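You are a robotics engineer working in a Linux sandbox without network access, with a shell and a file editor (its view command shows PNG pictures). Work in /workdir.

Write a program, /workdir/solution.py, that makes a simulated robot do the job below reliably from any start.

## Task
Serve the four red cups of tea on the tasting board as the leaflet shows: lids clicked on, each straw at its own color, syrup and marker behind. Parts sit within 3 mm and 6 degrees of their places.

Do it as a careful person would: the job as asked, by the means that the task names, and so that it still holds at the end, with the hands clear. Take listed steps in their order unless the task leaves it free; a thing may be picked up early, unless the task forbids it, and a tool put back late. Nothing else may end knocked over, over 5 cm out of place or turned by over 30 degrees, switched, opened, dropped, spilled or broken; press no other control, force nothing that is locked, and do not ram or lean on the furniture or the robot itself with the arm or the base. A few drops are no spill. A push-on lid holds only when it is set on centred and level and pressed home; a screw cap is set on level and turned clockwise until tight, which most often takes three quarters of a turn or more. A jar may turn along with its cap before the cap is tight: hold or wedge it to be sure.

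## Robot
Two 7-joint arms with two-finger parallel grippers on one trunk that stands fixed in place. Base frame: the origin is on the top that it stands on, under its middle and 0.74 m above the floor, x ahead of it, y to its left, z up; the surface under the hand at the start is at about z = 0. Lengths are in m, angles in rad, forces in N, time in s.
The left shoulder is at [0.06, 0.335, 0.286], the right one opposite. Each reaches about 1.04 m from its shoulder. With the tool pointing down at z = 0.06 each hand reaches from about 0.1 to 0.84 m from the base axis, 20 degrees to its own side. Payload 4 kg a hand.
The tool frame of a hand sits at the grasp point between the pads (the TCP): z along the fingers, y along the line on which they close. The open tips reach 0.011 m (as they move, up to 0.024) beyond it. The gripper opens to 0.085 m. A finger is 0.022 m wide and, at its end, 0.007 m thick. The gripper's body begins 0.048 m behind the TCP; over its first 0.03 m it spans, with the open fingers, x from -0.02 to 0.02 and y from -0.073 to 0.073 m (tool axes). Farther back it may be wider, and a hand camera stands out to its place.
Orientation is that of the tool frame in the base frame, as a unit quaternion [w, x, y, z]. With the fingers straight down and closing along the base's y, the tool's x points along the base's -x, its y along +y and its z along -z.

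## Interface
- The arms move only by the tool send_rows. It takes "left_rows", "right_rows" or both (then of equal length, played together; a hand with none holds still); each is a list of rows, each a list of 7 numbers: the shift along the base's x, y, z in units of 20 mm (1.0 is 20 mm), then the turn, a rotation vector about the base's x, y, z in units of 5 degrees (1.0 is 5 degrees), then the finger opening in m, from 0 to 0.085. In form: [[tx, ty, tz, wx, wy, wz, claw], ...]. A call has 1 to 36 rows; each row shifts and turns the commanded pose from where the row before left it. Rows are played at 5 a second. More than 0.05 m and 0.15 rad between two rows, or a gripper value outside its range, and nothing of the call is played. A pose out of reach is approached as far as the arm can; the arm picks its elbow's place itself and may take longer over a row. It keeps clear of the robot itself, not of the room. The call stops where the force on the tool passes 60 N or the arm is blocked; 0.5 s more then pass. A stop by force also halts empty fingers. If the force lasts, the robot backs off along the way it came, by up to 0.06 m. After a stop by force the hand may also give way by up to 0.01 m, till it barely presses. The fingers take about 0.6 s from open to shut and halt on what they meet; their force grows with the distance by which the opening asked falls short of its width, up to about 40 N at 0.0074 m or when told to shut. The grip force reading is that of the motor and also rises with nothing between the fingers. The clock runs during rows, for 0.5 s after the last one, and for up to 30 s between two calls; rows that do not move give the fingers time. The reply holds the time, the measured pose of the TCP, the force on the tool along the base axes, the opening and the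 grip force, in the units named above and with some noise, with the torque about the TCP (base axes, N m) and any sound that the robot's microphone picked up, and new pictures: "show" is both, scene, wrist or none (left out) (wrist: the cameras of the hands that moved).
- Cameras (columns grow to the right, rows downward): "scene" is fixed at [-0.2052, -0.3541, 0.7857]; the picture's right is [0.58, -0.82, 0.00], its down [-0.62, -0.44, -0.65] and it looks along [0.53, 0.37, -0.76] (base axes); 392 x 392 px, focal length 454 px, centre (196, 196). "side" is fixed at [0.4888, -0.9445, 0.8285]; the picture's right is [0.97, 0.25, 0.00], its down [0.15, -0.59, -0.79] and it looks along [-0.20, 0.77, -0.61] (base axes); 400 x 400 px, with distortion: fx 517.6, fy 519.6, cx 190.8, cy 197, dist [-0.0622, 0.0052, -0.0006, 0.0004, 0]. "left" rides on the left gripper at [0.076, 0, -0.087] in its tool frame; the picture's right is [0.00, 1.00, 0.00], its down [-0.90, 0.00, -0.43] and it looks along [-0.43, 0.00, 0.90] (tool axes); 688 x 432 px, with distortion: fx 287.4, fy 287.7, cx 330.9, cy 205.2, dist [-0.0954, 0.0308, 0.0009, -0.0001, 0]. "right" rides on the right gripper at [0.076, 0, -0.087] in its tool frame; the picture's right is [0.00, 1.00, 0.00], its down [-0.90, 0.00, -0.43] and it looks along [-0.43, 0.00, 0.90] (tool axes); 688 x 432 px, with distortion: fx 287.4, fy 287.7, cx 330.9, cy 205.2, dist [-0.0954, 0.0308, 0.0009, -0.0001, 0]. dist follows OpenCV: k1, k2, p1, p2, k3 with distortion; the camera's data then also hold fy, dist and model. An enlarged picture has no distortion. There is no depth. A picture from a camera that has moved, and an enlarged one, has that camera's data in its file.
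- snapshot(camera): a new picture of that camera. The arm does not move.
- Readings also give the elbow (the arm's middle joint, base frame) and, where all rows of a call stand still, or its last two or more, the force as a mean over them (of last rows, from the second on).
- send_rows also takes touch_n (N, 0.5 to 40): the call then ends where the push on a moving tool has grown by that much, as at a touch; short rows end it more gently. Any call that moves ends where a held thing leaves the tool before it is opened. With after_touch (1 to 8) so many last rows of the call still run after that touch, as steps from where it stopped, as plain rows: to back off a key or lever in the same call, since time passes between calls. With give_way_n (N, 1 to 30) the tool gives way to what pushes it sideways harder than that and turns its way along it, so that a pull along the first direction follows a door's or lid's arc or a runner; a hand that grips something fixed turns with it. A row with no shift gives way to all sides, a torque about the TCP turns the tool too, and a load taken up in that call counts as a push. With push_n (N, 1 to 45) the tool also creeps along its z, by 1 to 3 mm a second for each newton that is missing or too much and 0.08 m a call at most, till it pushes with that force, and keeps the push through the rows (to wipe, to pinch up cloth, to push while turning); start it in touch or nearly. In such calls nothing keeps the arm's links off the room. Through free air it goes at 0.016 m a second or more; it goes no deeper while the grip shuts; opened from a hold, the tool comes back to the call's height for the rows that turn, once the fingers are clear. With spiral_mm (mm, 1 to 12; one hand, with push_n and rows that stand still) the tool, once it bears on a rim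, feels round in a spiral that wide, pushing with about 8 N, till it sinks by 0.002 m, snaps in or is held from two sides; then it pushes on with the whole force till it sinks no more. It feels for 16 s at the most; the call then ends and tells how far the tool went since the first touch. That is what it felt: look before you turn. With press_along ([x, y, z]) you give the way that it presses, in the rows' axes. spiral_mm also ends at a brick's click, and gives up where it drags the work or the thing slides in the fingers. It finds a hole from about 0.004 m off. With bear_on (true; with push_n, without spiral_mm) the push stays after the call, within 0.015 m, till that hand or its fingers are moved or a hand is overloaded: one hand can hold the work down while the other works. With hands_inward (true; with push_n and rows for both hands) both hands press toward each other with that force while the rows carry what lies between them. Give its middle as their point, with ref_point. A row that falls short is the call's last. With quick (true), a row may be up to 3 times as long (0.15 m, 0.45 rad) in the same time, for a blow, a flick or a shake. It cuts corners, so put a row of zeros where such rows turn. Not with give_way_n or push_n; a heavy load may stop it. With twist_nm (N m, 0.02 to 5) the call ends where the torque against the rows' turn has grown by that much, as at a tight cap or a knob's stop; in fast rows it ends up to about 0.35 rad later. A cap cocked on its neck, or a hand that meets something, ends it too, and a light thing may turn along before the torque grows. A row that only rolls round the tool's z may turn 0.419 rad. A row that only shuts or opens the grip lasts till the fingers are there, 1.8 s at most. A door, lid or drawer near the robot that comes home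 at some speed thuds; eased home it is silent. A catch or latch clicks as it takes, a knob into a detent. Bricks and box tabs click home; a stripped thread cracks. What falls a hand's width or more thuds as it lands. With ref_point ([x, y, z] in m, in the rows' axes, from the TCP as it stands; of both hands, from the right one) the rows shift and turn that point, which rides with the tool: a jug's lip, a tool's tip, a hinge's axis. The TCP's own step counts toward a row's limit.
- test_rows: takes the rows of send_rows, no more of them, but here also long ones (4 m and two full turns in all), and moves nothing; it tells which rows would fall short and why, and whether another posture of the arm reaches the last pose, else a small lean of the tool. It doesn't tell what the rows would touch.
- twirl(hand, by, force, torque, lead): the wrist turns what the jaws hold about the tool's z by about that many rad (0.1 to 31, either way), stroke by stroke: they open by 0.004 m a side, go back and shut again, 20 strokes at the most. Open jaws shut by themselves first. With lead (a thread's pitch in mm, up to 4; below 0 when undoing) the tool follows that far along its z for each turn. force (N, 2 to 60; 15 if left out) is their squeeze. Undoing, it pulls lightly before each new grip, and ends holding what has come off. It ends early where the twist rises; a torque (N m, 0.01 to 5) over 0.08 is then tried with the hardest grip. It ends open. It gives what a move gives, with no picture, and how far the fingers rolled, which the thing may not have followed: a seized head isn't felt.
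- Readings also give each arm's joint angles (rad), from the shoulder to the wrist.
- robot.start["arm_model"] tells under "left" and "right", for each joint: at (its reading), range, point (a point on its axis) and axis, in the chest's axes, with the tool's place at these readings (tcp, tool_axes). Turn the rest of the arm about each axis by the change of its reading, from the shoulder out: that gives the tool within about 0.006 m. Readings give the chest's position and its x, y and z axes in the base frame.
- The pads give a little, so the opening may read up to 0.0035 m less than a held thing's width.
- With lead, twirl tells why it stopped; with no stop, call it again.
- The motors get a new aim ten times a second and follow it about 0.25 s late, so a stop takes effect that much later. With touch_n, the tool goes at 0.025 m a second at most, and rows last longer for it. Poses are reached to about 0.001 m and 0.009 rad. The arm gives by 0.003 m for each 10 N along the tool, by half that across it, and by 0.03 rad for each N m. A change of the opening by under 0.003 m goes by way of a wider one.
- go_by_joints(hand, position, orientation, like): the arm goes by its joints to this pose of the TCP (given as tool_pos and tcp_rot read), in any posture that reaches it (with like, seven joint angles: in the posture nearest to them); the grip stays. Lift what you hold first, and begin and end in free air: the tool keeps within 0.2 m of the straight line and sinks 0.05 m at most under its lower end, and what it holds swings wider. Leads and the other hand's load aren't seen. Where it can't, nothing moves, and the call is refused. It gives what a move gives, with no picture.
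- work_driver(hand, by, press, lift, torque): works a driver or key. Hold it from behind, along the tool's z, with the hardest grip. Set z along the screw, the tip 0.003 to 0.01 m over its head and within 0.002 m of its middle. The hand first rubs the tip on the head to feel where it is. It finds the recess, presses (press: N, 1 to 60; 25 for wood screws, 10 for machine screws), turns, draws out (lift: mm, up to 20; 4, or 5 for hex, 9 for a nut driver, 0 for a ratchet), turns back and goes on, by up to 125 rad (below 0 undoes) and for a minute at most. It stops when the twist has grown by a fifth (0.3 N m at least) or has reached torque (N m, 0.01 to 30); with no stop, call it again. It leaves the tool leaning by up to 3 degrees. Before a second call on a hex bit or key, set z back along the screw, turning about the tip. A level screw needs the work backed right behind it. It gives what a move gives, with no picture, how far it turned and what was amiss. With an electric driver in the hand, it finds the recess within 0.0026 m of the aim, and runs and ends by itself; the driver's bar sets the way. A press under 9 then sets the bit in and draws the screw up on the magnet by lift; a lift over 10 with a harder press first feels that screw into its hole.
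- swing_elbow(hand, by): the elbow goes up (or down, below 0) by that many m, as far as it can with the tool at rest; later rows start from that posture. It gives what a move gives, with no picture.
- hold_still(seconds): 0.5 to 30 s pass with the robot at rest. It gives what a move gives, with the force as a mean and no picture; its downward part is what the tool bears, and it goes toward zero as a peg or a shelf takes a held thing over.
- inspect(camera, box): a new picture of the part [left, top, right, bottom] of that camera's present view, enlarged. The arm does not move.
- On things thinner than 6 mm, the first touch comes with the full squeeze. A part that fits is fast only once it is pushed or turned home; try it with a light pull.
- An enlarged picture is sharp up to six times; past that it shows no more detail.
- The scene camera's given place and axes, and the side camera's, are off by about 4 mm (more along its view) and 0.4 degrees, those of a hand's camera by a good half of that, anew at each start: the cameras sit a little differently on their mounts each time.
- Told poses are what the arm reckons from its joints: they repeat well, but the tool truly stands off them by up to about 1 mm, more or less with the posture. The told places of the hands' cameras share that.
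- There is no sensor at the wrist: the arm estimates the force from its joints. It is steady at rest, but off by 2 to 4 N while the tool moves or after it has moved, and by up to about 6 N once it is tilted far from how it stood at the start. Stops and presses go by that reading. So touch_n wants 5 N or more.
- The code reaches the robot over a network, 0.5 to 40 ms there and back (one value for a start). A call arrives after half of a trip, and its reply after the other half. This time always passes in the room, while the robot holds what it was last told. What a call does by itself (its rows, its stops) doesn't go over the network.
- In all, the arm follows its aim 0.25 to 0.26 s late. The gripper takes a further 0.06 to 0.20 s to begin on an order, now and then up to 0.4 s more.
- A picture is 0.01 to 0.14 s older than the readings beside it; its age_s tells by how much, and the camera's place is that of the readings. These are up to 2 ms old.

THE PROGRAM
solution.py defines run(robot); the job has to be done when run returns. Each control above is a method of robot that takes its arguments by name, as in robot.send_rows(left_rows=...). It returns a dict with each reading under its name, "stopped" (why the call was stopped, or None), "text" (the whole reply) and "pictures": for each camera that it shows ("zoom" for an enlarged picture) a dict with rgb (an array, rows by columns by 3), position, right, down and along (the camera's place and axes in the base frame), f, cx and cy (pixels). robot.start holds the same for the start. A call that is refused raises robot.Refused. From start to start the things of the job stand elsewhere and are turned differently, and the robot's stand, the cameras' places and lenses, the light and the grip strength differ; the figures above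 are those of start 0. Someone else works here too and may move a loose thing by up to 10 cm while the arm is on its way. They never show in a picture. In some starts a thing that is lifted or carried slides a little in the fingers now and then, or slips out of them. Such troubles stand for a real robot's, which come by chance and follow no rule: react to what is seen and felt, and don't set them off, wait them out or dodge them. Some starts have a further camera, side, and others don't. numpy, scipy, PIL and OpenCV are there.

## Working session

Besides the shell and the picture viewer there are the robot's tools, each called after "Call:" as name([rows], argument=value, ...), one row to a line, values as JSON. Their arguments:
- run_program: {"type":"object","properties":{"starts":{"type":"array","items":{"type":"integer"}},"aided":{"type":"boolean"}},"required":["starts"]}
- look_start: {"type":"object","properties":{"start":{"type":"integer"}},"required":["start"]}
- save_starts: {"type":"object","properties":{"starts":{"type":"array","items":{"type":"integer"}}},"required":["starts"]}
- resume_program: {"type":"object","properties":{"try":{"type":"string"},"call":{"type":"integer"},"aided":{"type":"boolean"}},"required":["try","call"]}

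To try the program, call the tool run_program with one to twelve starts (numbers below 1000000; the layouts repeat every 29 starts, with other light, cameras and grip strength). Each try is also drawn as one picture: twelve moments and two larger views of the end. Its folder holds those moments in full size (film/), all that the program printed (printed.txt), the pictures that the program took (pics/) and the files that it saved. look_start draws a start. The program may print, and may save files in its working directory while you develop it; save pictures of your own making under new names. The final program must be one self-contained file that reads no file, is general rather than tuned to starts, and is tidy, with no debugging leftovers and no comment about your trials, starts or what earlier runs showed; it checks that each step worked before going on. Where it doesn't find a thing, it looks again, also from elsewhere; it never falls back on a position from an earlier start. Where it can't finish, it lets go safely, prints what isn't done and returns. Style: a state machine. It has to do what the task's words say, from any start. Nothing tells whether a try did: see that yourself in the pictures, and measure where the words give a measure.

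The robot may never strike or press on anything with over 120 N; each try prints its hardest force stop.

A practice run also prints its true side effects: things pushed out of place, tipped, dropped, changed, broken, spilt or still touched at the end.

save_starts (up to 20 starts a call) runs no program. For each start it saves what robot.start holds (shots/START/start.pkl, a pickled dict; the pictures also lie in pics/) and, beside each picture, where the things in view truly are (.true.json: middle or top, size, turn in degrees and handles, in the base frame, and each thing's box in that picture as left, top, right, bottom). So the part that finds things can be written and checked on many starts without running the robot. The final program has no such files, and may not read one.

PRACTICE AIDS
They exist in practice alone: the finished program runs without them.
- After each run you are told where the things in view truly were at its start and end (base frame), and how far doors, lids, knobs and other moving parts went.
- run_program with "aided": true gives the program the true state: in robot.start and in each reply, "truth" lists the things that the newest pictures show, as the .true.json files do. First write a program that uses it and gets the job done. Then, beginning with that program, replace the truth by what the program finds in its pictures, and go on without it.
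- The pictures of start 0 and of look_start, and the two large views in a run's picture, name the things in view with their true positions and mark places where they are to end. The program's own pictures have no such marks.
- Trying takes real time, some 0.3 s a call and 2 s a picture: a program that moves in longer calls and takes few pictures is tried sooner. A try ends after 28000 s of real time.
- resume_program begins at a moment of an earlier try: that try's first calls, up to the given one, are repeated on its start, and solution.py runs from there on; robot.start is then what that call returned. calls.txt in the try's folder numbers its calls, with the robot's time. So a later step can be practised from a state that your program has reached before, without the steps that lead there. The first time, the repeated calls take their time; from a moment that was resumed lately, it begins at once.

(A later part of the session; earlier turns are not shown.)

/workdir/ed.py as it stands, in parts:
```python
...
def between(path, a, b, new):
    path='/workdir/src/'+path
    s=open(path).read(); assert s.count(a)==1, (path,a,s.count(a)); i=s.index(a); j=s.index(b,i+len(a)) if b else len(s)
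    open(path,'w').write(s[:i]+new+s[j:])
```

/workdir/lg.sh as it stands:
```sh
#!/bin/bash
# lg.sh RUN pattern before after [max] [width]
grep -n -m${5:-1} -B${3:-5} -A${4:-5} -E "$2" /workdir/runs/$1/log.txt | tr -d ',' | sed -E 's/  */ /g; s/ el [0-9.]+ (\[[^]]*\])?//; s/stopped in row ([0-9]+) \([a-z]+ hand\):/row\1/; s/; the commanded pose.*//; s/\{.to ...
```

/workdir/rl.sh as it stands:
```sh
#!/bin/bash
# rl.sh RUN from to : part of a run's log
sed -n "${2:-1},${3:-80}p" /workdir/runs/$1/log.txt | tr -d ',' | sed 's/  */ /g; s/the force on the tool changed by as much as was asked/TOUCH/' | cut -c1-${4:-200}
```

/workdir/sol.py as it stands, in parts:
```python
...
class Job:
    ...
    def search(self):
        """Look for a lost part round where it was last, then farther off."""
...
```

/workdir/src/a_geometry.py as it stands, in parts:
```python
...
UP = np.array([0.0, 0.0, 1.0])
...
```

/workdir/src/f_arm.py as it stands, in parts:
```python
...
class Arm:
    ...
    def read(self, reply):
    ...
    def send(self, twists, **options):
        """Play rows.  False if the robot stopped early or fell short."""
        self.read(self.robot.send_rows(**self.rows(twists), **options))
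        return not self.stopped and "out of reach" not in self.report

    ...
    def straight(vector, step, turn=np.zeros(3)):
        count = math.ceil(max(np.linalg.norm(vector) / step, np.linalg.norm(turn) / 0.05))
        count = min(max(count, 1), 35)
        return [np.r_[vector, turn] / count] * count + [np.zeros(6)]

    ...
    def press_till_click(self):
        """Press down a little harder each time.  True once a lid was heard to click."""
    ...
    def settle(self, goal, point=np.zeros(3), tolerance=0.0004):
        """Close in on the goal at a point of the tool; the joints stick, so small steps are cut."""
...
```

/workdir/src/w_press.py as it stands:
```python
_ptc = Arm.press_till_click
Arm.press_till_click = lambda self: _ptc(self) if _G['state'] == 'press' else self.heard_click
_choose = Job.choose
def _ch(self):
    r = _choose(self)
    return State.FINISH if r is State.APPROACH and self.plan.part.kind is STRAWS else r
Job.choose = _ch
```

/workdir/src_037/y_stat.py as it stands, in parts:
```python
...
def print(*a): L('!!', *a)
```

```bash
cd /workdir && for r in 043_start5059 043_start12 043_start22; do python3 - <<EOF
import re
L=open('runs/$r/log.txt').read().split('\n'); pat=re.compile(r'#\d+ (\w) \d+r \[([^]]*)\] F \[([^]]*)\] w ([\d.]+) ([\d.]+)')
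for i,l in enumerate(L):
    if l.endswith('PRESS'):
        j=i+1; o=[]
        while 'RELEASE' not in L[j]:
            m=pat.search(L[j])
            if m: o.append(f"{float(m[2].split(',')[2]):.1f}/{float(m[3].split(',')[2]):.0f}"+('*' if 'snap' in L[j] else 'T' if 'TOUCH' in L[j] else ''))
            j+=1
        k=j
        while 'fit lid' not in L[k]: k+=1
        print('$r',' '.join(o),'|',L[k].replace(',','')[L[k].index('lean')-8:][:80])
EOF
done
```

```text
043_start5059 84.2/-1 114.3/-1 114.2/-1 101.2/-1 93.8/5 93.7/6 93.6/8 93.4/10 92.3/10* 92.2/12 | .7] lean [0.3 0.2] true [283.0 -122.0 68.0] tilt 0 err [-1.3 0.6 0.2]
043_start5059 83.9/-0 114.0/-1 113.9/-1 101.6/-1 94.0/0T 94.0/1 93.8/3 93.7/5 93.6/7 93.3/9 93.2/10 92.4/12* 92.3/14 | .8] lean [0.4 0.2] true [276.0 -47.0 68.0] tilt 0 err [-1.4 0.4 0.2]
043_start5059 85.0/1 115.3/1 115.3/1 101.0/1 94.4/1T 94.3/3 94.1/5 94.0/7 93.9/8 93.9/10 93.6/12 93.6/12 92.7/13* | .8] lean [-0.3 -0.4] true [261.0 105.0 68.0] tilt 0 err [0.6 2.4 0.4]
043_start5059 87.4/1 117.7/0 117.6/0 103.8/0 96.5/2T 96.4/3 96.2/6 96.0/8 95.9/11 95.9/11 94.8/12* 94.7/14 | .9] lean [0.0 -0.3] true [269.0 30.0 68.0] tilt 0 err [0.4 1.8 0.4]
043_start12 84.2/0 114.0/-1 114.1/-1 101.0/-0 94.0/1T 93.9/2 93.8/4 93.6/6 93.5/8 93.4/10 92.5/10* 92.4/12 | .8] lean [0.2 0.2] true [128.0 130.0 68.0] tilt 0 err [-1.9 -0.4 0.2]
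043_start12 86.9/-1 116.8/-2 116.9/-2 102.6/-0 95.3/0T 95.2/2 95.0/4 94.5/7 94.3/8 94.1/10 93.7/9* 93.6/12 | .3] lean [0.2 0.1] true [124.0 55.0 68.0] tilt 0 err [-1.1 0.4 0.4]
043_start12 86.1/0 116.6/0 116.6/0 102.5/0 95.1/1T 95.0/1 94.8/3 94.7/5 94.8/8 94.6/10 94.6/10 93.6/11* 93.5/12 | .4] lean [0.6 -0.4] true [121.0 -97.0 68.0] tilt 0 err [0.2 0.9 0.0]
043_start12 87.6/1 117.8/-1 117.8/-0 103.9/0 96.4/2T 96.3/4 96.1/6 96.0/8 95.9/10 95.9/10 94.8/11* 94.8/14 | .2] lean [0.4 -0.2] true [124.0 -21.0 68.0] tilt 0 err [-0.3 0.7 0.4]
043_start22 85.3/1 115.4/-2 115.3/-1 101.8/1 94.0/6 93.9/4 93.8/6 93.8/8 93.7/9 93.9/10 92.9/11* 92.9/12 | .7] lean [0.1 0.4] true [210.0 -298.0 68.0] tilt 0 err [0.5 -0.8 0.3]
043_start22 85.4/-0 115.3/-2 115.2/-1 102.6/0 95.4/4 95.1/5 95.0/6 95.0/7 94.9/8 94.9/8 94.9/9 94.8/10 94.5/11 93.6/12* 93.6/12 | .1] lean [-0.0 0.4] true [217.0 -372.0 68.0] tilt 0 err [0.5 -0.9 0.3]
043_start22 87.3/-2 116.9/-1 116.8/-2 103.3/0 103.5/-1 104.5/-2 95.7/1T 95.6/1 95.3/4 95.1/7 94.3/8* 94.2/8 | .8] lean [0.0 -0.6] true [223.0 -447.0 68.0] tilt 0 err [-0.4 1.0 0.2]
043_start22 86.5/-0* 116.5/-3 116.5/-3 104.2/-3 96.3/0T 96.1/2 | .0] lean [0.4 -0.3] true [206.0 -222.0 69.0] tilt 0 err [-1.6 0.3 0.6]
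```

```bash
cd /workdir && n=$(grep -n PRESS runs/043_start22/log.txt | tail -1 | cut -d: -f1); ./rl.sh 043_start22 $((n-14)) $((n+13)) 190; ./lg.sh 042_start5036 'TOUCH.*snap|snap.*TOUCH' 3 5 1 200; ./lg.sh 042_start5000 'TOUCH.*snap|snap.*TOUCH' 3 5 1 200;  grep -h "heard: snap" runs/0[34]*/log.txt | grep -v "heard: snap$" | cut -c1-250 | head -5
```

```text
 337.9 CARRY
 345.1 #264 r 33r [257.0 -252.3 118.0] F [0.2 -1.9 -2.0] w 0.0532 33.7 el 0.67 [-0.33 0.43 -0.48 2.25 -0.08 0.84 2.54] 
 345.1 AIM
 345.1 fit lid [53] 0.82 [251.5 -250.0 93.6] d [-1.7 0.1 1.1] lean [-0.0 0.1] true [253.0 -250.0 101.0] tilt 0 err [-1.5 0.0 -0.9]
 345.1 fit lid [53] 0.83 [251.4 -249.9 94.2] d [-1.8 0.2 1.7] lean [0.3 -0.1] true [253.0 -250.0 101.0] tilt 0 err [-1.6 0.1 -0.3]
 345.1 fit cup [54] 0.94 [204.9 -221.4 21.1] d [-0.9 0.8 0.4] lean [-0.7 -0.0] true [205.0 -222.0 43.0] tilt 0 err [-0.4 0.6 1.6]
 345.1 INSERT
 347.1 #267 r 5r [210.8 -224.5 118.0] F [1.6 -3.3 -1.5] w 0.0532 33.4 el 0.68 
 347.1 fit lid [55] 0.87 [205.5 -221.9 94.0] d [0.2 0.3 0.3] lean [-0.0 0.1] true [207.0 -223.0 100.0] tilt 0 err [-1.5 1.1 0.5]
 347.1 fit lid [55] 0.87 [205.4 -221.9 94.2] d [0.1 0.3 0.5] lean [0.3 -0.1] true [207.0 -223.0 100.0] tilt 0 err [-1.6 1.1 0.7]
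 348.8 #269 r 5r [210.6 -223.4 97.8] F [1.2 -0.1 -1.6] w 0.0532 33.5 el 0.67 {'touch_n': 6} 
 349.7 #270 r 2r [210.7 -223.4 97.9] F [1.7 -1.4 -0.9] w 0.0532 34.2 el 0.67 
 350.6 #271 r 2r [210.5 -224.1 98.6] F [-0.4 -0.4 -0.5] w 0.0532 33.5 el 0.67 
 352.4 #272 r 7r [210.4 -223.9 86.6] F [0.5 -1.1 0.4] w 0.0532 33.9 el 0.66 {'touch_n': 6} stopped in row 6 (right hand): TOUCH; the commanded pose now lies on the row's line as far along as
 352.4 PRESS
 353.3 #273 r 1r [210.3 -223.9 86.5] F [1.8 -0.4 -0.3] w 0.0664 0.1 el 0.66 heard: snap
 354.7 #274 r 4r [210.2 -224.2 116.5] F [1.5 -1.9 -3.0] w 0.0664 0.0 el 0.68 
 356.0 #275 r 1r [210.2 -224.2 116.5] F [0.7 -2.1 -2.8] w 0.0385 0.2 el 0.68 
 356.9 #276 r 2r [203.9 -220.8 104.2] F [1.3 -1.3 -2.6] w 0.0385 0.1 el 0.67 
 358.4 #277 r 5r [204.5 -221.2 96.3] F [-0.3 -0.4 0.2] w 0.0385 0.0 el 0.67 {'touch_n': 6} stopped in row 5 (right hand): TOUCH; the commanded pose now lies on the row's line as far along as
 359.3 #278 r 2r [204.5 -221.2 96.1] F [-1.4 -0.5 1.5] w 0.0385 0.2 el 0.67 
 359.3 RELEASE
 360.4 #279 r 1r [204.5 -221.1 95.1] F [1.3 -2.0 -3.4] w 0.0664 0.0 el 0.67 
 361.6 #280 r 3r [204.3 -221.2 119.8] F [-0.1 -0.2 -3.0] w 0.0664 0.1 el 0.68 
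 361.6 fit lid [56] 0.93 [204.4 -221.7 63.1] d [-0.6 -0.3 0.0] lean [0.4 -0.3] true [206.0 -222.0 69.0] tilt 0 err [-1.6 0.3 0.6]
 361.6 CHOOSE
 361.6 FINISH
 361.6 !! not done: the syrup bottle
268- 303.1 #218 l 2r [164.6 -101.8 96.2] F [-1.0 1.4 1.9] w 0.0532 32.3
269- 304.0 #219 l 2r [164.6 -101.8 96.1] F [-0.8 1.0 1.7] w 0.0532 32.7
270- 304.9 #220 l 2r [164.5 -101.2 96.0] F [-1.0 1.0 0.8] w 0.0532 32.1
271: 306.6 #221 l 7r [163.6 -101.2 87.8] F [-0.5 1.8 0.0] w 0.0532 32.2T heard: snap | row6 TOUCH
272- 307.5 #222 l 2r [164.5 -101.2 86.6] F [-1.1 1.9 0.0] w 0.0532 32.4
273- 307.5 RELEASE
274- 308.6 #223 l 1r [164.5 -101.2 86.7] F [-1.1 1.8 0.0] w 0.0665 0.2
275- 310.0 #224 l 4r [164.4 -100.8 117.1] F [-1.2 1.5 0.0] w 0.0665 0.1
276- 310.0 fit lid [50] 0.88 [166.2 -102.4 61.9] d [1.0 -1.1 -0.7] lean [0.2 0.3] 
190- 213.7 fit lid [37] 0.59 [127.4 130.4 92.7] d [0.1 0.0 -0.0] lean [0.1 -0.3] 
191- 213.7 fit lid [37] 0.59 [127.4 130.3 92.8] d [0.0 -0.1 0.1] lean [0.3 -0.1] 
192- 215.4 #157 r 5r [126.6 128.7 95.9] F [0.4 1.1 0.5] w 0.0541 22.2T 
193: 217.3 #158 r 7r [127.2 129.0 84.9] F [0.9 2.1 0.2] w 0.0541 23.0T heard: snap | row7 TOUCH
194- 218.2 #159 r 2r [127.2 129.2 84.5] F [0.9 1.8 2.7] w 0.0541 22.3
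195- 218.2 RELEASE
196- 219.1 #160 r 1r [127.3 129.0 84.0] F [0.8 1.4 0.8] w 0.0665 0.1
197- 220.4 #161 r 4r [127.3 128.9 113.8] F [-0.2 1.8 0.1] w 0.0665 0.1
198- 220.4 fit lid [38] 0.86 [128.0 130.2 61.9] d [0.7 -0.2 -0.7] lean [0.4 0.3] 
 517.0    #329 l 7r [166.0, 34.4, 84.9] F [-1.7, 0.5, -0.5] w 0.0539 28.2 el 0.66  {'touch_n': 6} heard: snap | stopped in row 7 (left hand): TOUCH; the commanded pose now lies on the row's line, as far along as the tool got
 210.2    #151 r 7r [198.0, 43.1, 86.3] F [1.3, 0.9, 0.4] w 0.0539 24.1 el 0.64  {'touch_n': 6} heard: snap | stopped in row 7 (right hand): TOUCH; the commanded pose now lies on the row's line, as far along as the tool got
 217.3    #158 r 7r [127.2, 129.0, 84.9] F [0.9, 2.1, 0.2] w 0.0541 23.0 el 0.58  {'touch_n': 6} heard: snap | stopped in row 7 (right hand): TOUCH; the commanded pose now lies on the row's line, as far along as the tool got
 306.6    #221 l 7r [163.6, -101.2, 87.8] F [-0.5, 1.8, 0.0] w 0.0532 32.2 el 0.61  {'touch_n': 6} heard: snap | stopped in row 6 (left hand): TOUCH; the commanded pose now lies on the row's line, as far along as the tool got
```

```bash
cd /workdir && cat > e2.py <<'EOF'
from ed import *
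between('f_arm.py','    def press_till_click(self):','    def settle(self','''    def press_till_click(self):
        """Press down a little harder each time.  True once a lid has clicked and bears the push."""
        for _ in range(13):
            if self.force[2] > (12 if self.heard_click else 26):
                return self.heard_click
            self.send(self.straight(-0.001 * UP, 0.001))
        return False

''')
EOF
python3 e2.py; sed -i 's/else self.heard_click$/else False/' src/w_press.py; ./build.sh src/z_debug.py src/w_press.py
cat > pr.py <<'EOF'
import re,sys
for r in sys.argv[1:]:
    L=open(f'runs/{r}/log.txt').read().split('\n'); pat=re.compile(r'#\d+ (\w) \d+r \[([^]]*)\] F \[([^]]*)\] w ([\d.]+) ([\d.]+)')
    for i,l in enumerate(L):
        if l.endswith('PRESS'):
            j=i-1; o=[]
            while 'RELEASE' not in L[j] and '!!' not in L[j]:
                m=pat.search(L[j])
                if m: o.append(f"{float(m[2].split(',')[2]):.1f}/{float(m[3].split(',')[2]):.0f}"+('*' if 'snap' in L[j] else 'T' if 'TOUCH' in L[j] else ''))
                j+=1
            k=j
            while 'fit lid' not in L[k]: k+=1
            print(r,' '.join(o),'|',L[k].replace(',','')[L[k].index('lean')-8:][:80])
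EOF
```

```text
(no output)
```

Call:
run_program(starts=[22], aided=true)

```text
start 22: the program ran to its end; ended at 361 s after 286 calls; force stops 0; side effects: none; picture: runs/044_start22/film.png
truly, at the start (base frame, m): tasting board middle [0.24, -0.332, 0.016], turned -85.0 degrees; sample cup middle [0.436, -0.133, 0.049], turned -86.0 degrees; reusable straw middle [0.445, -0.53, 0.055], turned -90.0 degrees; sample cup middle [0.435, -0.207, 0.049], turned -90.0 degrees; reusable straw middle [0.445, -0.458, 0.055], turned -90.0 degrees; sample cup middle [0.435, -0.282, 0.049], turned -90.0 degrees; reusable straw middle [0.445, -0.566, 0.055], turned -90.0 degrees; sample cup middle [0.435, -0.357, 0.049], turned -90.0 degrees; reusable straw middle [0.445, -0.494, 0.055], turned -90.0 degrees; syrup bottle middle [0.076, -0.63, 0.038], turned 72.0 degrees; order marker middle [0.445, -0.602, 0.057], turned -90.0 degrees; cup lid middle [0.194, -0.584, 0.007], turned -19.0 degrees; cup lid middle [0.234, -0.113, 0.007], turned -111.0 degrees; cup lid middle [0.295, -0.61, 0.007], turned -99.0 degrees; cup lid middle [0.35, -0.115, 0.007], turned -107.0 degrees; leaflet middle [0.612, -0.385, 0.133], turned -92.0 degrees
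truly, at the end (base frame, m): tasting board middle [0.24, -0.332, 0.016], turned -85.0 degrees; sample cup middle [0.206, -0.221, 0.043], turned -147.0 degrees; reusable straw middle [0.445, -0.53, 0.055], turned -90.0 degrees; sample cup middle [0.211, -0.299, 0.043], turned -86.0 degrees; reusable straw middle [0.445, -0.458, 0.055], turned -90.0 degrees; sample cup middle [0.217, -0.373, 0.043], turned -120.0 degrees; reusable straw middle [0.445, -0.566, 0.055], turned -90.0 degrees; sample cup middle [0.224, -0.448, 0.043], turned -105.0 degrees; reusable straw middle [0.445, -0.494, 0.055], turned -90.0 degrees; syrup bottle middle [0.076, -0.63, 0.038], turned 72.0 degrees; order marker middle [0.445, -0.602, 0.057], turned -90.0 degrees; cup lid middle [0.224, -0.448, 0.068], turned 26.0 degrees; cup lid middle [0.211, -0.299, 0.068], turned -97.0 degrees; cup lid middle [0.206, -0.221, 0.068], turned 20.0 degrees; cup lid middle [0.217, -0.373, 0.068], turned -32.0 degrees; dropper bottle middle [0.31, -0.815, 0.038], turned -90.0 degrees
not done: the syrup bottle
not done: the marker
not done: the green straw
not done: the yellow straw
not done: the blue straw
not done: the pink straw
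searches 0
calls 286 views 57 clock 361.4 cpu 29 setbacks 0
```

```bash
cd /workdir && python3 pr.py 044_start22
```

```text
044_start22 85.9/0T 85.2/0 116.0/0 115.9/0 101.5/1 94.2/5 94.1/7 94.0/8 94.0/9 93.8/10 93.6/11 92.8/12* | .9] lean [-0.0 0.4] true [211.0 -299.0 68.0] tilt 0 err [0.7 0.1 0.5]
044_start22 86.1/0T 85.8/-1 115.6/-2 115.6/-2 102.9/1 95.2/4 95.1/5 95.0/6 95.0/7 94.9/8 94.8/9 94.7/10 94.7/11 94.5/13 93.7/13* | .4] lean [0.1 0.6] true [217.0 -373.0 68.0] tilt 0 err [0.5 -0.9 0.1]
044_start22 86.7/0T 86.6/-0 116.2/-2 116.2/-2 104.0/-2 95.6/1T 95.5/3 95.3/6 95.1/8 93.9/9* 93.8/12 | .9] lean [0.1 -0.6] true [224.0 -448.0 68.0] tilt 0 err [-1.1 0.6 0.1]
044_start22 87.8/-1* 87.8/-1 117.9/-3 117.8/-3 104.2/-2 94.8/2 94.6/5 94.4/10 94.4/12 | .2] lean [0.4 -0.3] true [206.0 -221.0 68.0] tilt 0 err [-1.2 1.0 0.4]
```

```bash
cd /workdir; ls; ls src; wc -l src/*.py; cat build.sh
```

```text
a.png
b.png
base.py
build.sh
cases.py
dv.py
e1.py
e2.py
ed.py
exp1.py
exp2.py
exp3.py
exp4.py
exp5.py
fin.py
fixl.npy
lay.py
lg.sh
log.txt
m1.py
m2.py
mock.out
mock.py
off.py
pics
pk.py
pr.py
rl.sh
runs
scn.py
sheet.py
shots
shp.py
sm.sh
sol.py
solution.py
src
src_021
src_028
src_037
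start0
t1.py
t10.py
t11.py
t12.py
t13.py
t14.py
t15.pkl
t15.py
t16.py
t17.py
t18.py
t19.pkl
t19.py
t19_old.pkl
t2.py
t20.py
t21.py
t22.py
t23.py
t24.py
t25.py
t26.py
t27.py
t28.py
t3.py
t4.py
t5.py
t6.py
t7.py
t8.py
t9.py
vis0.py
a_geometry.py
b_pictures.py
c_outlines.py
d_kinds.py
e_search.py
f_arm.py
g_scene.py
h_planner.py
k_job.py
v_offer.py
w_boss.py
w_lids.py
w_look.py
w_off.py
w_press.py
w_sticks.py
w_straws.py
x_gather.py
y_drop.py
y_stat.py
z_debug.py
   203 src/a_geometry.py
   150 src/b_pictures.py
   256 src/c_outlines.py
    36 src/d_kinds.py
   244 src/e_search.py
   242 src/f_arm.py
   410 src/g_scene.py
   283 src/h_planner.py
   500 src/k_job.py
    24 src/v_offer.py
     7 src/w_boss.py
     8 src/w_lids.py
    10 src/w_look.py
     7 src/w_off.py
     7 src/w_press.py
     2 src/w_sticks.py
     7 src/w_straws.py
    33 src/x_gather.py
    24 src/y_drop.py
    26 src/y_stat.py
   104 src/z_debug.py
  2583 total
#!/bin/bash
# build.sh [extra pieces...] : joins the source pieces into solution.py
cd /workdir; cat src/[a-k]_*.py "$@" > solution.py; cat src/[a-k]_*.py > sol.py
```

```bash
cd /workdir; ./build.sh src/z_debug.py; python3 -c "import ast;ast.parse(open('solution.py').read())"; cat src/k_job.py
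```

```text
# ---------------------------------------------------------------------------------------------
# The state machine
# ---------------------------------------------------------------------------------------------

MOST_STEPS, MOST_SETBACKS, MOST_SETBACKS_FOR_A_PART = 300, 12, 10
OPENING_ON_LID = 0.038


class State(enum.Enum):
    SURVEY = enum.auto()
    CHOOSE = enum.auto()
    APPROACH = enum.auto()
    GRASP = enum.auto()
    CARRY = enum.auto()
    AIM = enum.auto()
    INSERT = enum.auto()
    PRESS = enum.auto()
    RELEASE = enum.auto()
    REVIEW = enum.auto()
    FINISH = enum.auto()
    RECOVER = enum.auto()
    SEARCH = enum.auto()
    OFFER = enum.auto()
    TAKE = enum.auto()
    SET_DOWN = enum.auto()
    DONE = enum.auto()


class Job:
    """Each state is a method of the same name that returns the next state."""

    def __init__(self, robot):
        self.robot = robot
        self.arms = [Arm(robot, "right"), Arm(robot, "left")]
        self.scene = Scene()
        self.planner = Planner(self.scene, self.arms)
        self.plan = None            # the move that is under way
        self.hold = None            # the part in the fingers, in tool coordinates
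        self.hover_view = None
        self.place_yaw = self.goal = None
        self.setbacks = self.misses = 0

    def run(self):
        state = State.SURVEY
        for step in itertools.count():
            if state is State.DONE:
                return
            if step > MOST_STEPS or self.setbacks > MOST_SETBACKS:
                state = State.FINISH
            try:
                state = getattr(self, state.name.lower())()
            except (Setback, self.robot.Refused) as setback:
                print(f"{state.name.lower()}: {setback}")
                self.setbacks += 1
                state = State.DONE if state is State.FINISH else State.RECOVER

    # ----- the part in hand -----

    @property
    def held(self):
        """The held part in the base frame."""
        return self.hold and self.hold.carried(self.arm.pos, self.arm.axes)

    @property
    def gripping(self):
        return self.hold and self.arm.width > (self.plan.grip.width + self.plan.grip.squeeze) / 2

    def check_grip(self):
        if not self.gripping:
            raise Setback(f"the {self.plan.part.kind.name} has left the fingers")

    def close_on(self, arm, body, grip):
        """Grip a body and return the hold; the fingers centre it and turn it square to them."""
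        arm.grip(grip.squeeze)
        if abs(arm.width - grip.width) > 0.003:
            raise Setback(f"the fingers closed to {arm.width} m on the {self.plan.part.kind.name}")
        hold = body.relative_to(arm.pos, arm.axes)
        height, axes = gripped_height(hold), Pose(UP, 0.0, slant(hold)).axes.T
        return Body(PINCHED_CUP if body.shape is CUP else body.shape,
                    hold.at(height) * (1, 0, 1) - height * axes[:, 2], axes)

    def see_held(self):
        """Measure how the part sits in the fingers."""
        arm, held = self.arm, self.held
        view = arm.look(held, 0.012)
        pivot = held.at(gripped_height(self.hold) + 0.004)
        kept, slid = (fit(held, [view], freedoms(shift, turn, arm.axes), pivot) for shift, turn in (
            ((0.0004, 0.0004, 0.0004), (0.004, 0.004, 0)), ((0.002, 0.0004, 0.004), (0.004, 0.08, 0))))
        seen = slid if slid.support > kept.support + 0.04 else kept
        if seen.support < 0.3:
            raise Setback(f"the {self.plan.part.kind.name} can't be made out in the fingers")
        self.hold = seen.body.relative_to(arm.pos, arm.axes)

    # ----- moving and looking -----

    def tool_points(self):
        if self.hold is None:
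            return hand_points(self.arm.opening)
        return np.concatenate([hand_points(self.plan.grip.width), self.hold.surface()])

    def obstacles(self):
        return [TABLE, *self.scene.obstacles(*([self.plan.part] if self.hold else []))]

    def raised_clear(self, pose):
        """The pose, raised till the hand and what it holds are clear of everything."""
        points, obstacles = self.tool_points(), self.obstacles()
        while clearance(pose.carry(points), obstacles) < 0.02 and pose.pos[2] < 0.4:
            pose = pose.moved(0.005 * UP)
        return pose

    def rise(self):
        pose = self.arm.pose
        self.arm.shift(max(self.raised_clear(pose).pos[2] - pose.pos[2], 0.02) * UP)

    def follow_route(self, goals):
        """Go to the first of the goals that a route leads to, and return it."""
        arm = self.arm
        if arm.askew:
            arm.unwind(MEETING_POINT)
        for goal in goals:
            if legs := self.planner.route(arm, goal, self.tool_points(), self.obstacles()):
                arm.go(legs, 0.6 if self.hold else 1.0)
                return goal
        return None

    def travel(self, goals):
        """The same, with a second try from a better posture."""
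        goals = list(itertools.islice(goals, 6))
        reached = self.follow_route(goals)
        if not reached:
            if self.hold:
                self.arm.read(self.robot.swing_elbow(hand=self.arm.side, by=0.3))
            else:
                self.park(self.arm)
            reached = self.follow_route(goals)
        if not reached:
            raise Setback(f"the {self.arm.side} arm has no way there")
        return reached

    def park(self, arm):
        """Take an empty hand to its side."""
        self.arm = arm
        there = np.linalg.norm(arm.pos - arm.rest.pos) < 0.07 or (
            not arm.askew and self.follow_route([arm.rest]))
        if not there or abs(arm.joints[2]) > 0.6:
            arm.unwind(arm.rest.pos)

    def use(self, arm):
        """Work with this arm from now on; the other one waits at its side."""
        self.park(self.planner.other(arm))
        self.arm = arm
        if arm.wound_up:
            self.park(arm)

    def use_arm_for(self, point):
        self.use(min(self.arms, key=lambda arm: abs(apart(point, arm.shoulder) - 0.4)
                     + 0.12 * (arm is not self.arm) + 2 * arm.glare))

    def view_from(self, point, height, yaw):
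        if not self.hold:
            self.arm.opening = FULLY_OPEN
        self.travel(self.planner.vantages(self.arm, point, height, yaw))
        return self.arm.look()

    def views_round(self, point, height, body=None):
        """Pictures of a point from above and from three sides, as far as the hand gets there."""
        self.use_arm_for(point)
        self.arm.opening, views = FULLY_OPEN, []
        for turn, aside in ((0.0, 0.4), (1.0, 0.0), (2.0, 0.4), (4.0, 0.4)):
            yaw = self.arm.sign * turn
            vantages = self.planner.vantages(self.arm, point - aside * height * level(yaw), height, yaw)
            if self.follow_route(itertools.islice(vantages, 4)):
                views.append(self.arm.look(body, 0.03))
        return views

    def find_board(self):
        """Look for the board from above till it shows; returns the views."""
        views = []
        spots = [np.array([0.28, y, 0.0]) for y in (-0.15, 0.1, -0.4)]
        for spot in ([self.scene.board.foot] if self.scene.board else []) + spots:
            views.append(self.view_from(spot, 0.45, 0.0))
            if self.scene.track_board(views[-1:], self.held):
                return views
        raise Setback("the board is nowhere to be seen")

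    def see_part(self, views, leeway):
        """Refit the planned part.  If it isn't there, it is lost from now on."""
        part = self.plan.part
        seen = self.scene.sight(part, views, leeway)
        if seen.support > 0.35:
            part.body = seen.body
        else:
            part.setbacks[self.arm] += 1
            self.scene.lose(part)
        return seen.support > 0.35

    def see_seated(self, seat, views):
        """Check a seated part; if the views leave doubt, find the board anew and look all round."""
        if self.scene.shows_seated(seat, views):
            return True
        self.find_board()
        body = seat.part.body
        if self.scene.shows_seated(seat, self.views_round(body.middle, 0.27, body)):
            return True
        self.scene.lose(seat.part)
        return False

    # ----- the states of the plain course -----

    def survey(self):
        """Calibrate both cameras on the board and find every part."""
        views = []
        for arm in self.arms:
            self.use(arm)
            if self.scene.board is None:
                views += self.find_board()
            rings, side = self.scene.board.foot, np.array([0.0, arm.sign, 0.0])
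            views.append(self.view_from(rings + 0.2 * side + (0.08, 0, 0), 0.44, 0.0))
            close = [self.view_from(rings + shift * side + (ahead, 0, 0), 0.31, arm.sign * yaw)
                     for ahead, shift, yaw in ((0.06, 0.05, 0.0), (0.0, 0.02, 1.57), (-0.03, 0.07, 3.0))]
            if not (self.scene.calibrate(arm, close) and self.scene.track_board(close)):
                self.scene.board = None
                raise Setback("the views of the board don't agree")
            views += close
        more = [(rings + (ahead, aside, 0), yaw) for yaw in (0.0, 1.57)
                for ahead, aside in ((0.17, -0.2), (-0.05, -0.3), (-0.05, 0.25), (0.17, 0.1))]
        while missing := self.scene.take_stock(views):
            if not more:
                print("not found:", ", ".join(kind.name for kind in missing))
                break
            spot, yaw = more.pop(0)
            self.use_arm_for(spot)
            views.append(self.view_from(spot, 0.33, self.arm.sign * yaw))
        return State.CHOOSE

    def choose(self):
        """Take up the first step of the leaflet that is not done."""
        if self.scene.lost:
            return State.SEARCH
        for kind in LEAFLET_ORDER:
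            seats = [seat for seat in self.scene.seats if seat.kind is kind and not seat.part
                     and (not seat.below or seat.below.part)]
            parts = [part for part in self.scene.free_parts(kind)
                     if sum(part.setbacks.values()) < MOST_SETBACKS_FOR_A_PART]
            self.plan = seats and parts and self.planner.next_plan(seats, parts, self.arm)
            if self.plan:
                self.use(self.plan.arm)
                return State.APPROACH
        return State.REVIEW

    def approach(self):
        """Hover over the part and look at it."""
        plan, arm, part = self.plan, self.arm, self.plan.part
        arm.opening, hovers = plan.grip.opening, {}
        for cost, yaw in self.planner.pick_yaws(arm, part, plan.hold, plan.grip)[:6]:
            if cost < math.inf:
                pose = pose_gripping(plan.hold, part.body, yaw)
                lift = part.block.top + 0.025 - pose.carry(plan.grip.points)[:, 2].min()
                hovers[self.raised_clear(pose.moved(lift * UP))] = yaw
        self.plan = plan._replace(yaw=hovers[self.travel(hovers)])
        self.hover_view = arm.look(part.body, 0.016)
        if not self.see_part([self.hover_view], 0.004):
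            return State.SEARCH
        if part.kind is STRAWS and not self.scene.check_colour(part, self.hover_view):
            return State.CHOOSE
        return State.GRASP

    def grasp(self):
        """Go down round the part, look once more, grip it and lift it."""
        plan, arm, part = self.plan, self.arm, self.plan.part
        goal = plan.pick_pose()
        arm.settle(goal.lifted_to(arm.pos[2]), tolerance=0.0008)
        if arm.feel((goal.pos[2] + 0.001 - arm.pos[2]) * UP) and arm.pos[2] > goal.pos[2] + 0.002:
            raise Setback(f"the fingers met something on their way round the {part.kind.name}")
        arm.ease_off()
        view = arm.look(part.body)
        if not (self.see_part([view], 0.001) and self.see_part([self.hover_view, view], 0.001)):
            return State.SEARCH
        arm.settle(plan.pick_pose(), tolerance=0.0006)
        if plan.hands_over and plan.grip.width < 0.01:
            arm.feel(-0.003 * UP, 0.001)
            arm.ease_off()
        self.hold, self.misses = self.close_on(arm, part.body, plan.grip), 0
        if plan.hands_over and part.kind is STRAWS and gripped_height(self.hold) > STRAW.height / 2:
            self.hold = self.hold.flipped()
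        if part.astray and (aside := self.planner.way_out(part, self.held)).any():
            arm.feel(aside + 0.002 * UP, 0.003)
        arm.shift(0.035 * UP, 0.008)
        return State.OFFER if plan.hands_over else State.CARRY

    def carry(self):
        """Bring the part to where the camera sees both it and its place."""
        (_, arm, part, seat, _, grip, _), stands = self.plan, {}
        foot = self.scene.target(seat).foot + (seat.kind.entry + 0.025) * UP
        for cost, yaw in self.planner.place_yaws(arm, seat, part, self.hold, grip)[:6]:
            if cost < math.inf:
                pose = self.raised_clear(pose_holding(self.hold, foot, yaw))
                for _ in range(4):
                    pose = self.raised_clear(pose.moved(LOOK_AHEAD / 4 * level(yaw)))
                stands[pose] = yaw
        if not stands:
            return State.SET_DOWN
        self.place_yaw = stands[self.travel(stands)]
        self.check_grip()
        return State.AIM

    def aim(self):
        """Measure the part in the fingers and its place, with one camera from one pose."""
        seat, scene, arm = self.plan.seat, self.scene, self.arm
        self.see_held()
        if abs(slant(self.hold) - arm.pose.pitch) > 0.1:
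            return State.CARRY
        target = scene.target(seat)
        stack = [seat.below.part] if seat.below else []
        seen = fit(target, [arm.look(target)], freedoms((0.002, 0.002, 0.0007)),
                   blockers=[*scene.blockers(self.plan.part, *stack), self.held])
        if seen.support < 0.35:
            self.find_board()
            raise Setback(f"the place for {seat.name} was not where it had been")
        self.goal = seen.body.foot
        return State.INSERT

    def insert(self):
        """Line the part up, lower it till it touches, and press a lid home."""
        seat, kind, arm = self.plan.seat, self.plan.seat.kind, self.arm
        mouth = self.goal + (kind.entry + 0.006) * UP
        above = pose_holding(self.hold, mouth, self.place_yaw).lifted_to(arm.pos[2])
        arm.go([arm.line(arm.pose, above)], 0.5)
        self.see_held()
        over = pose_holding(self.hold, mouth, self.place_yaw)
        if arm.feel((over.pos[2] - arm.pos[2]) * UP):
            raise Setback(f"{seat.name} met something on its way down")
        arm.settle(over, self.hold.foot)
        arm.heard_click = False
        home = self.lower_home()
        if not home and self.misses and kind in (SYRUP, MARKERS):
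            arm.feel_for_hole()
            home = self.lower_home()
        if not home:
            raise Setback(f"{seat.name} stopped short of its place")
        return State.PRESS if kind is LIDS and not arm.press_till_click() else State.RELEASE

    def lower_home(self):
        """Lower the part till it touches.  True if it is then as deep as it belongs."""
        kind = self.plan.seat.kind
        depth = self.goal[2] + kind.home
        self.arm.feel((depth - 0.005 - self.held.foot[2]) * UP, 0.003)
        self.check_grip()
        return self.held.foot[2] - depth < 0.003 + (kind.entry - kind.home) / 4

    def press(self):
        """A lid that slid in the fingers before it clicked gets their tips on its rim."""
        arm, lid = self.arm, self.plan.part
        self.let_go()
        self.rise()
        arm.grip(OPENING_ON_LID)
        tips = arm.pose.carry(fingertips(OPENING_ON_LID))
        lowest = tips[tips[:, 2] < tips[:, 2].min() + 0.001].mean(0)
        arm.settle(arm.pose.moved(lid.body.at(0.016) - lowest), tolerance=0.0008)
        arm.feel(-0.011 * UP, 0.003)
        if not arm.press_till_click():
            raise Setback(f"{self.plan.seat.name} did not click")
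        return State.RELEASE

    def let_go(self):
        part = self.plan.part
        self.arm.ease_off()
        self.arm.grip(self.plan.grip.opening)
        part.body, self.hold = Body(part.kind.shape, self.goal + part.kind.home * UP), None

    def release(self):
        """Let go, draw back and see how the part sits."""
        seat, part = self.plan.seat, self.plan.part
        self.let_go()
        seat.part, self.plan = part, None
        self.rise()
        return State.CHOOSE if self.see_seated(seat, [self.arm.look(part.body)]) else State.SEARCH

    def review(self):
        """Look over the board once more; a straw in its place vouches for its lid and cup."""
        seats = [seat for seat in self.scene.seats if seat.part and seat.kind not in (CUPS, LIDS)]
        views = self.views_round(self.scene.board.foot, 0.33) if seats else []
        return State.FINISH if all(self.see_seated(seat, views) for seat in seats) else State.SEARCH

    def finish(self):
        """Say what is not done, let go and take the hands away."""
        for seat in self.scene.seats:
            if not seat.part:
                print(f"not done: {seat.name}")
        if not self.scene.seats:
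            print("not done: anything")
        if self.gripping:
            self.set_down()
        self.hold = None
        self.rise()
        self.use(self.arm)
        self.park(self.arm)
        return State.DONE

    # ----- the states that put things right -----

    def recover(self):
        """Get clear after a setback, then try again with or without the part in hand."""
        plan = self.plan
        if not self.scene.seats:
            return State.SURVEY
        if not plan:
            return State.CHOOSE
        plan.part.setbacks[plan.arm] += 1
        if self.gripping:
            self.misses += 1
            self.rise()
            return State.SET_DOWN if self.misses > 3 else State.OFFER if plan.hands_over else State.CARRY
        if not self.hold:
            plan.part.failed_picks.append(plan.pick_pose())
        plan.part.body, self.hold = self.held or plan.part.body, None
        self.arm.grip(plan.grip.opening)
        self.scene.lose(plan.part)
        return State.SEARCH

    def search(self):
        """Look for a lost part round where it was last, then farther off."""
        scene, part, self.plan = self.scene, self.scene.lost[0], None
        last = at_height(part.body.middle, 0.03)
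        self.rise()
        for centre in [last, *(last + 0.18 * level(angle) for angle in YAWS[::6])]:
            views = self.views_round(centre, 0.3)
            scene.track_board(views)
            if any(scene.confirm(part, guess, self.views_round(guess.middle, 0.25, guess))
                   for guess in scene.guesses(part, views, centre)):
                break
        else:
            print(f"a {part.kind.name} is nowhere to be seen")
        scene.lost.remove(part)
        return State.CHOOSE

    def offer(self):
        """Hold out a part that was picked up lying, with its top toward the other hand."""
        arm = self.arm
        for pose in self.planner.offers(arm, self.hold):
            if self.follow_route([replace(pose, pitch=0.0)]) and arm.go_by_joints(pose, arm.joints):
                self.check_grip()
                return State.TAKE
        raise Setback(f"the {arm.side} hand can't hold out the {self.plan.part.kind.name}")

    def take(self):
        """Let the other hand take the offered part by its top."""
        giver, taker, grip = self.arm, self.planner.other(self.arm), self.plan.part.kind.grip
        hold, opening = self.reach_for(taker), self.plan.grip.opening
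        try:
            body = self.held
            pivot = body.at(gripped_height(self.hold))
            for distance, shift, turn in ((0.05, 0.003, 0.07), (0.0, 0.001, 0.01)):
                frame = frame_gripping(hold, body)
                if taker.feel(frame.pos + distance * body.axes[:, 2] - taker.pos):
                    raise Setback("the hands met")
                seen = fit(body, [taker.look(body, 0.008 + 3 * shift)],
                           freedoms((shift, 0.0002, shift), (0.003, turn, 0.003), giver.axes), pivot)
                if seen.support < 0.3:
                    raise Setback(f"the offered {self.plan.part.kind.name} can't be made out")
                body = seen.body
                frame = frame_gripping(hold, body)
                taker.settle(Frame(frame.pos + distance * body.axes[:, 2], frame.axes), tolerance=0.0006)
            self.hold, self.arm = self.close_on(taker, body, grip), taker
            self.plan = self.plan._replace(arm=taker, hold=hold, grip=grip)
        finally:
            empty = self.planner.other(self.arm)
            empty.grip(opening if empty is giver else grip.opening)
            empty.shift(-0.09 * empty.axes[:, 2])
            empty.unwind(empty.rest.pos)
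            self.arm.unwind(MEETING_POINT)
        return State.CARRY

    def reach_for(self, taker):
        """Bring a hand before the offered part; returns the hold in which it is to take it."""
        offered, holds = self.held, self.planner.taking_holds(self.plan, self.held)
        taker.grip(self.plan.part.kind.grip.opening)
        for hold in holds[:6]:
            frame = frame_gripping(hold, offered)
            if taker.go_by_joints(Frame(frame.pos + 0.1 * offered.axes[:, 2], frame.axes),
                                  like=[0.2, 0.3, 0.0, 1.6, 0.0, 1.4, 0.0]):
                return hold
        raise Setback(f"the {taker.side} hand can't reach the offered part")

    def set_down(self):
        """Put the part on a free spot of the table near its place, to be picked up anew."""
        arm, part = self.arm, self.plan.part
        hovers = self.planner.free_spots(self.plan, self.hold)
        self.follow_route(map(self.raised_clear, itertools.islice(hovers, 12)))
        arm.feel(-(arm.pose.carry(self.tool_points())[:, 2].min() + 0.004) * UP, 0.008)
        arm.ease_off()
        part.body, self.hold = replace(self.held, shape=part.kind.shape), None
        arm.grip(self.plan.grip.opening)
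        self.scene.lose(part)
        return State.SEARCH


def run(robot):
    Job(robot).run()
```

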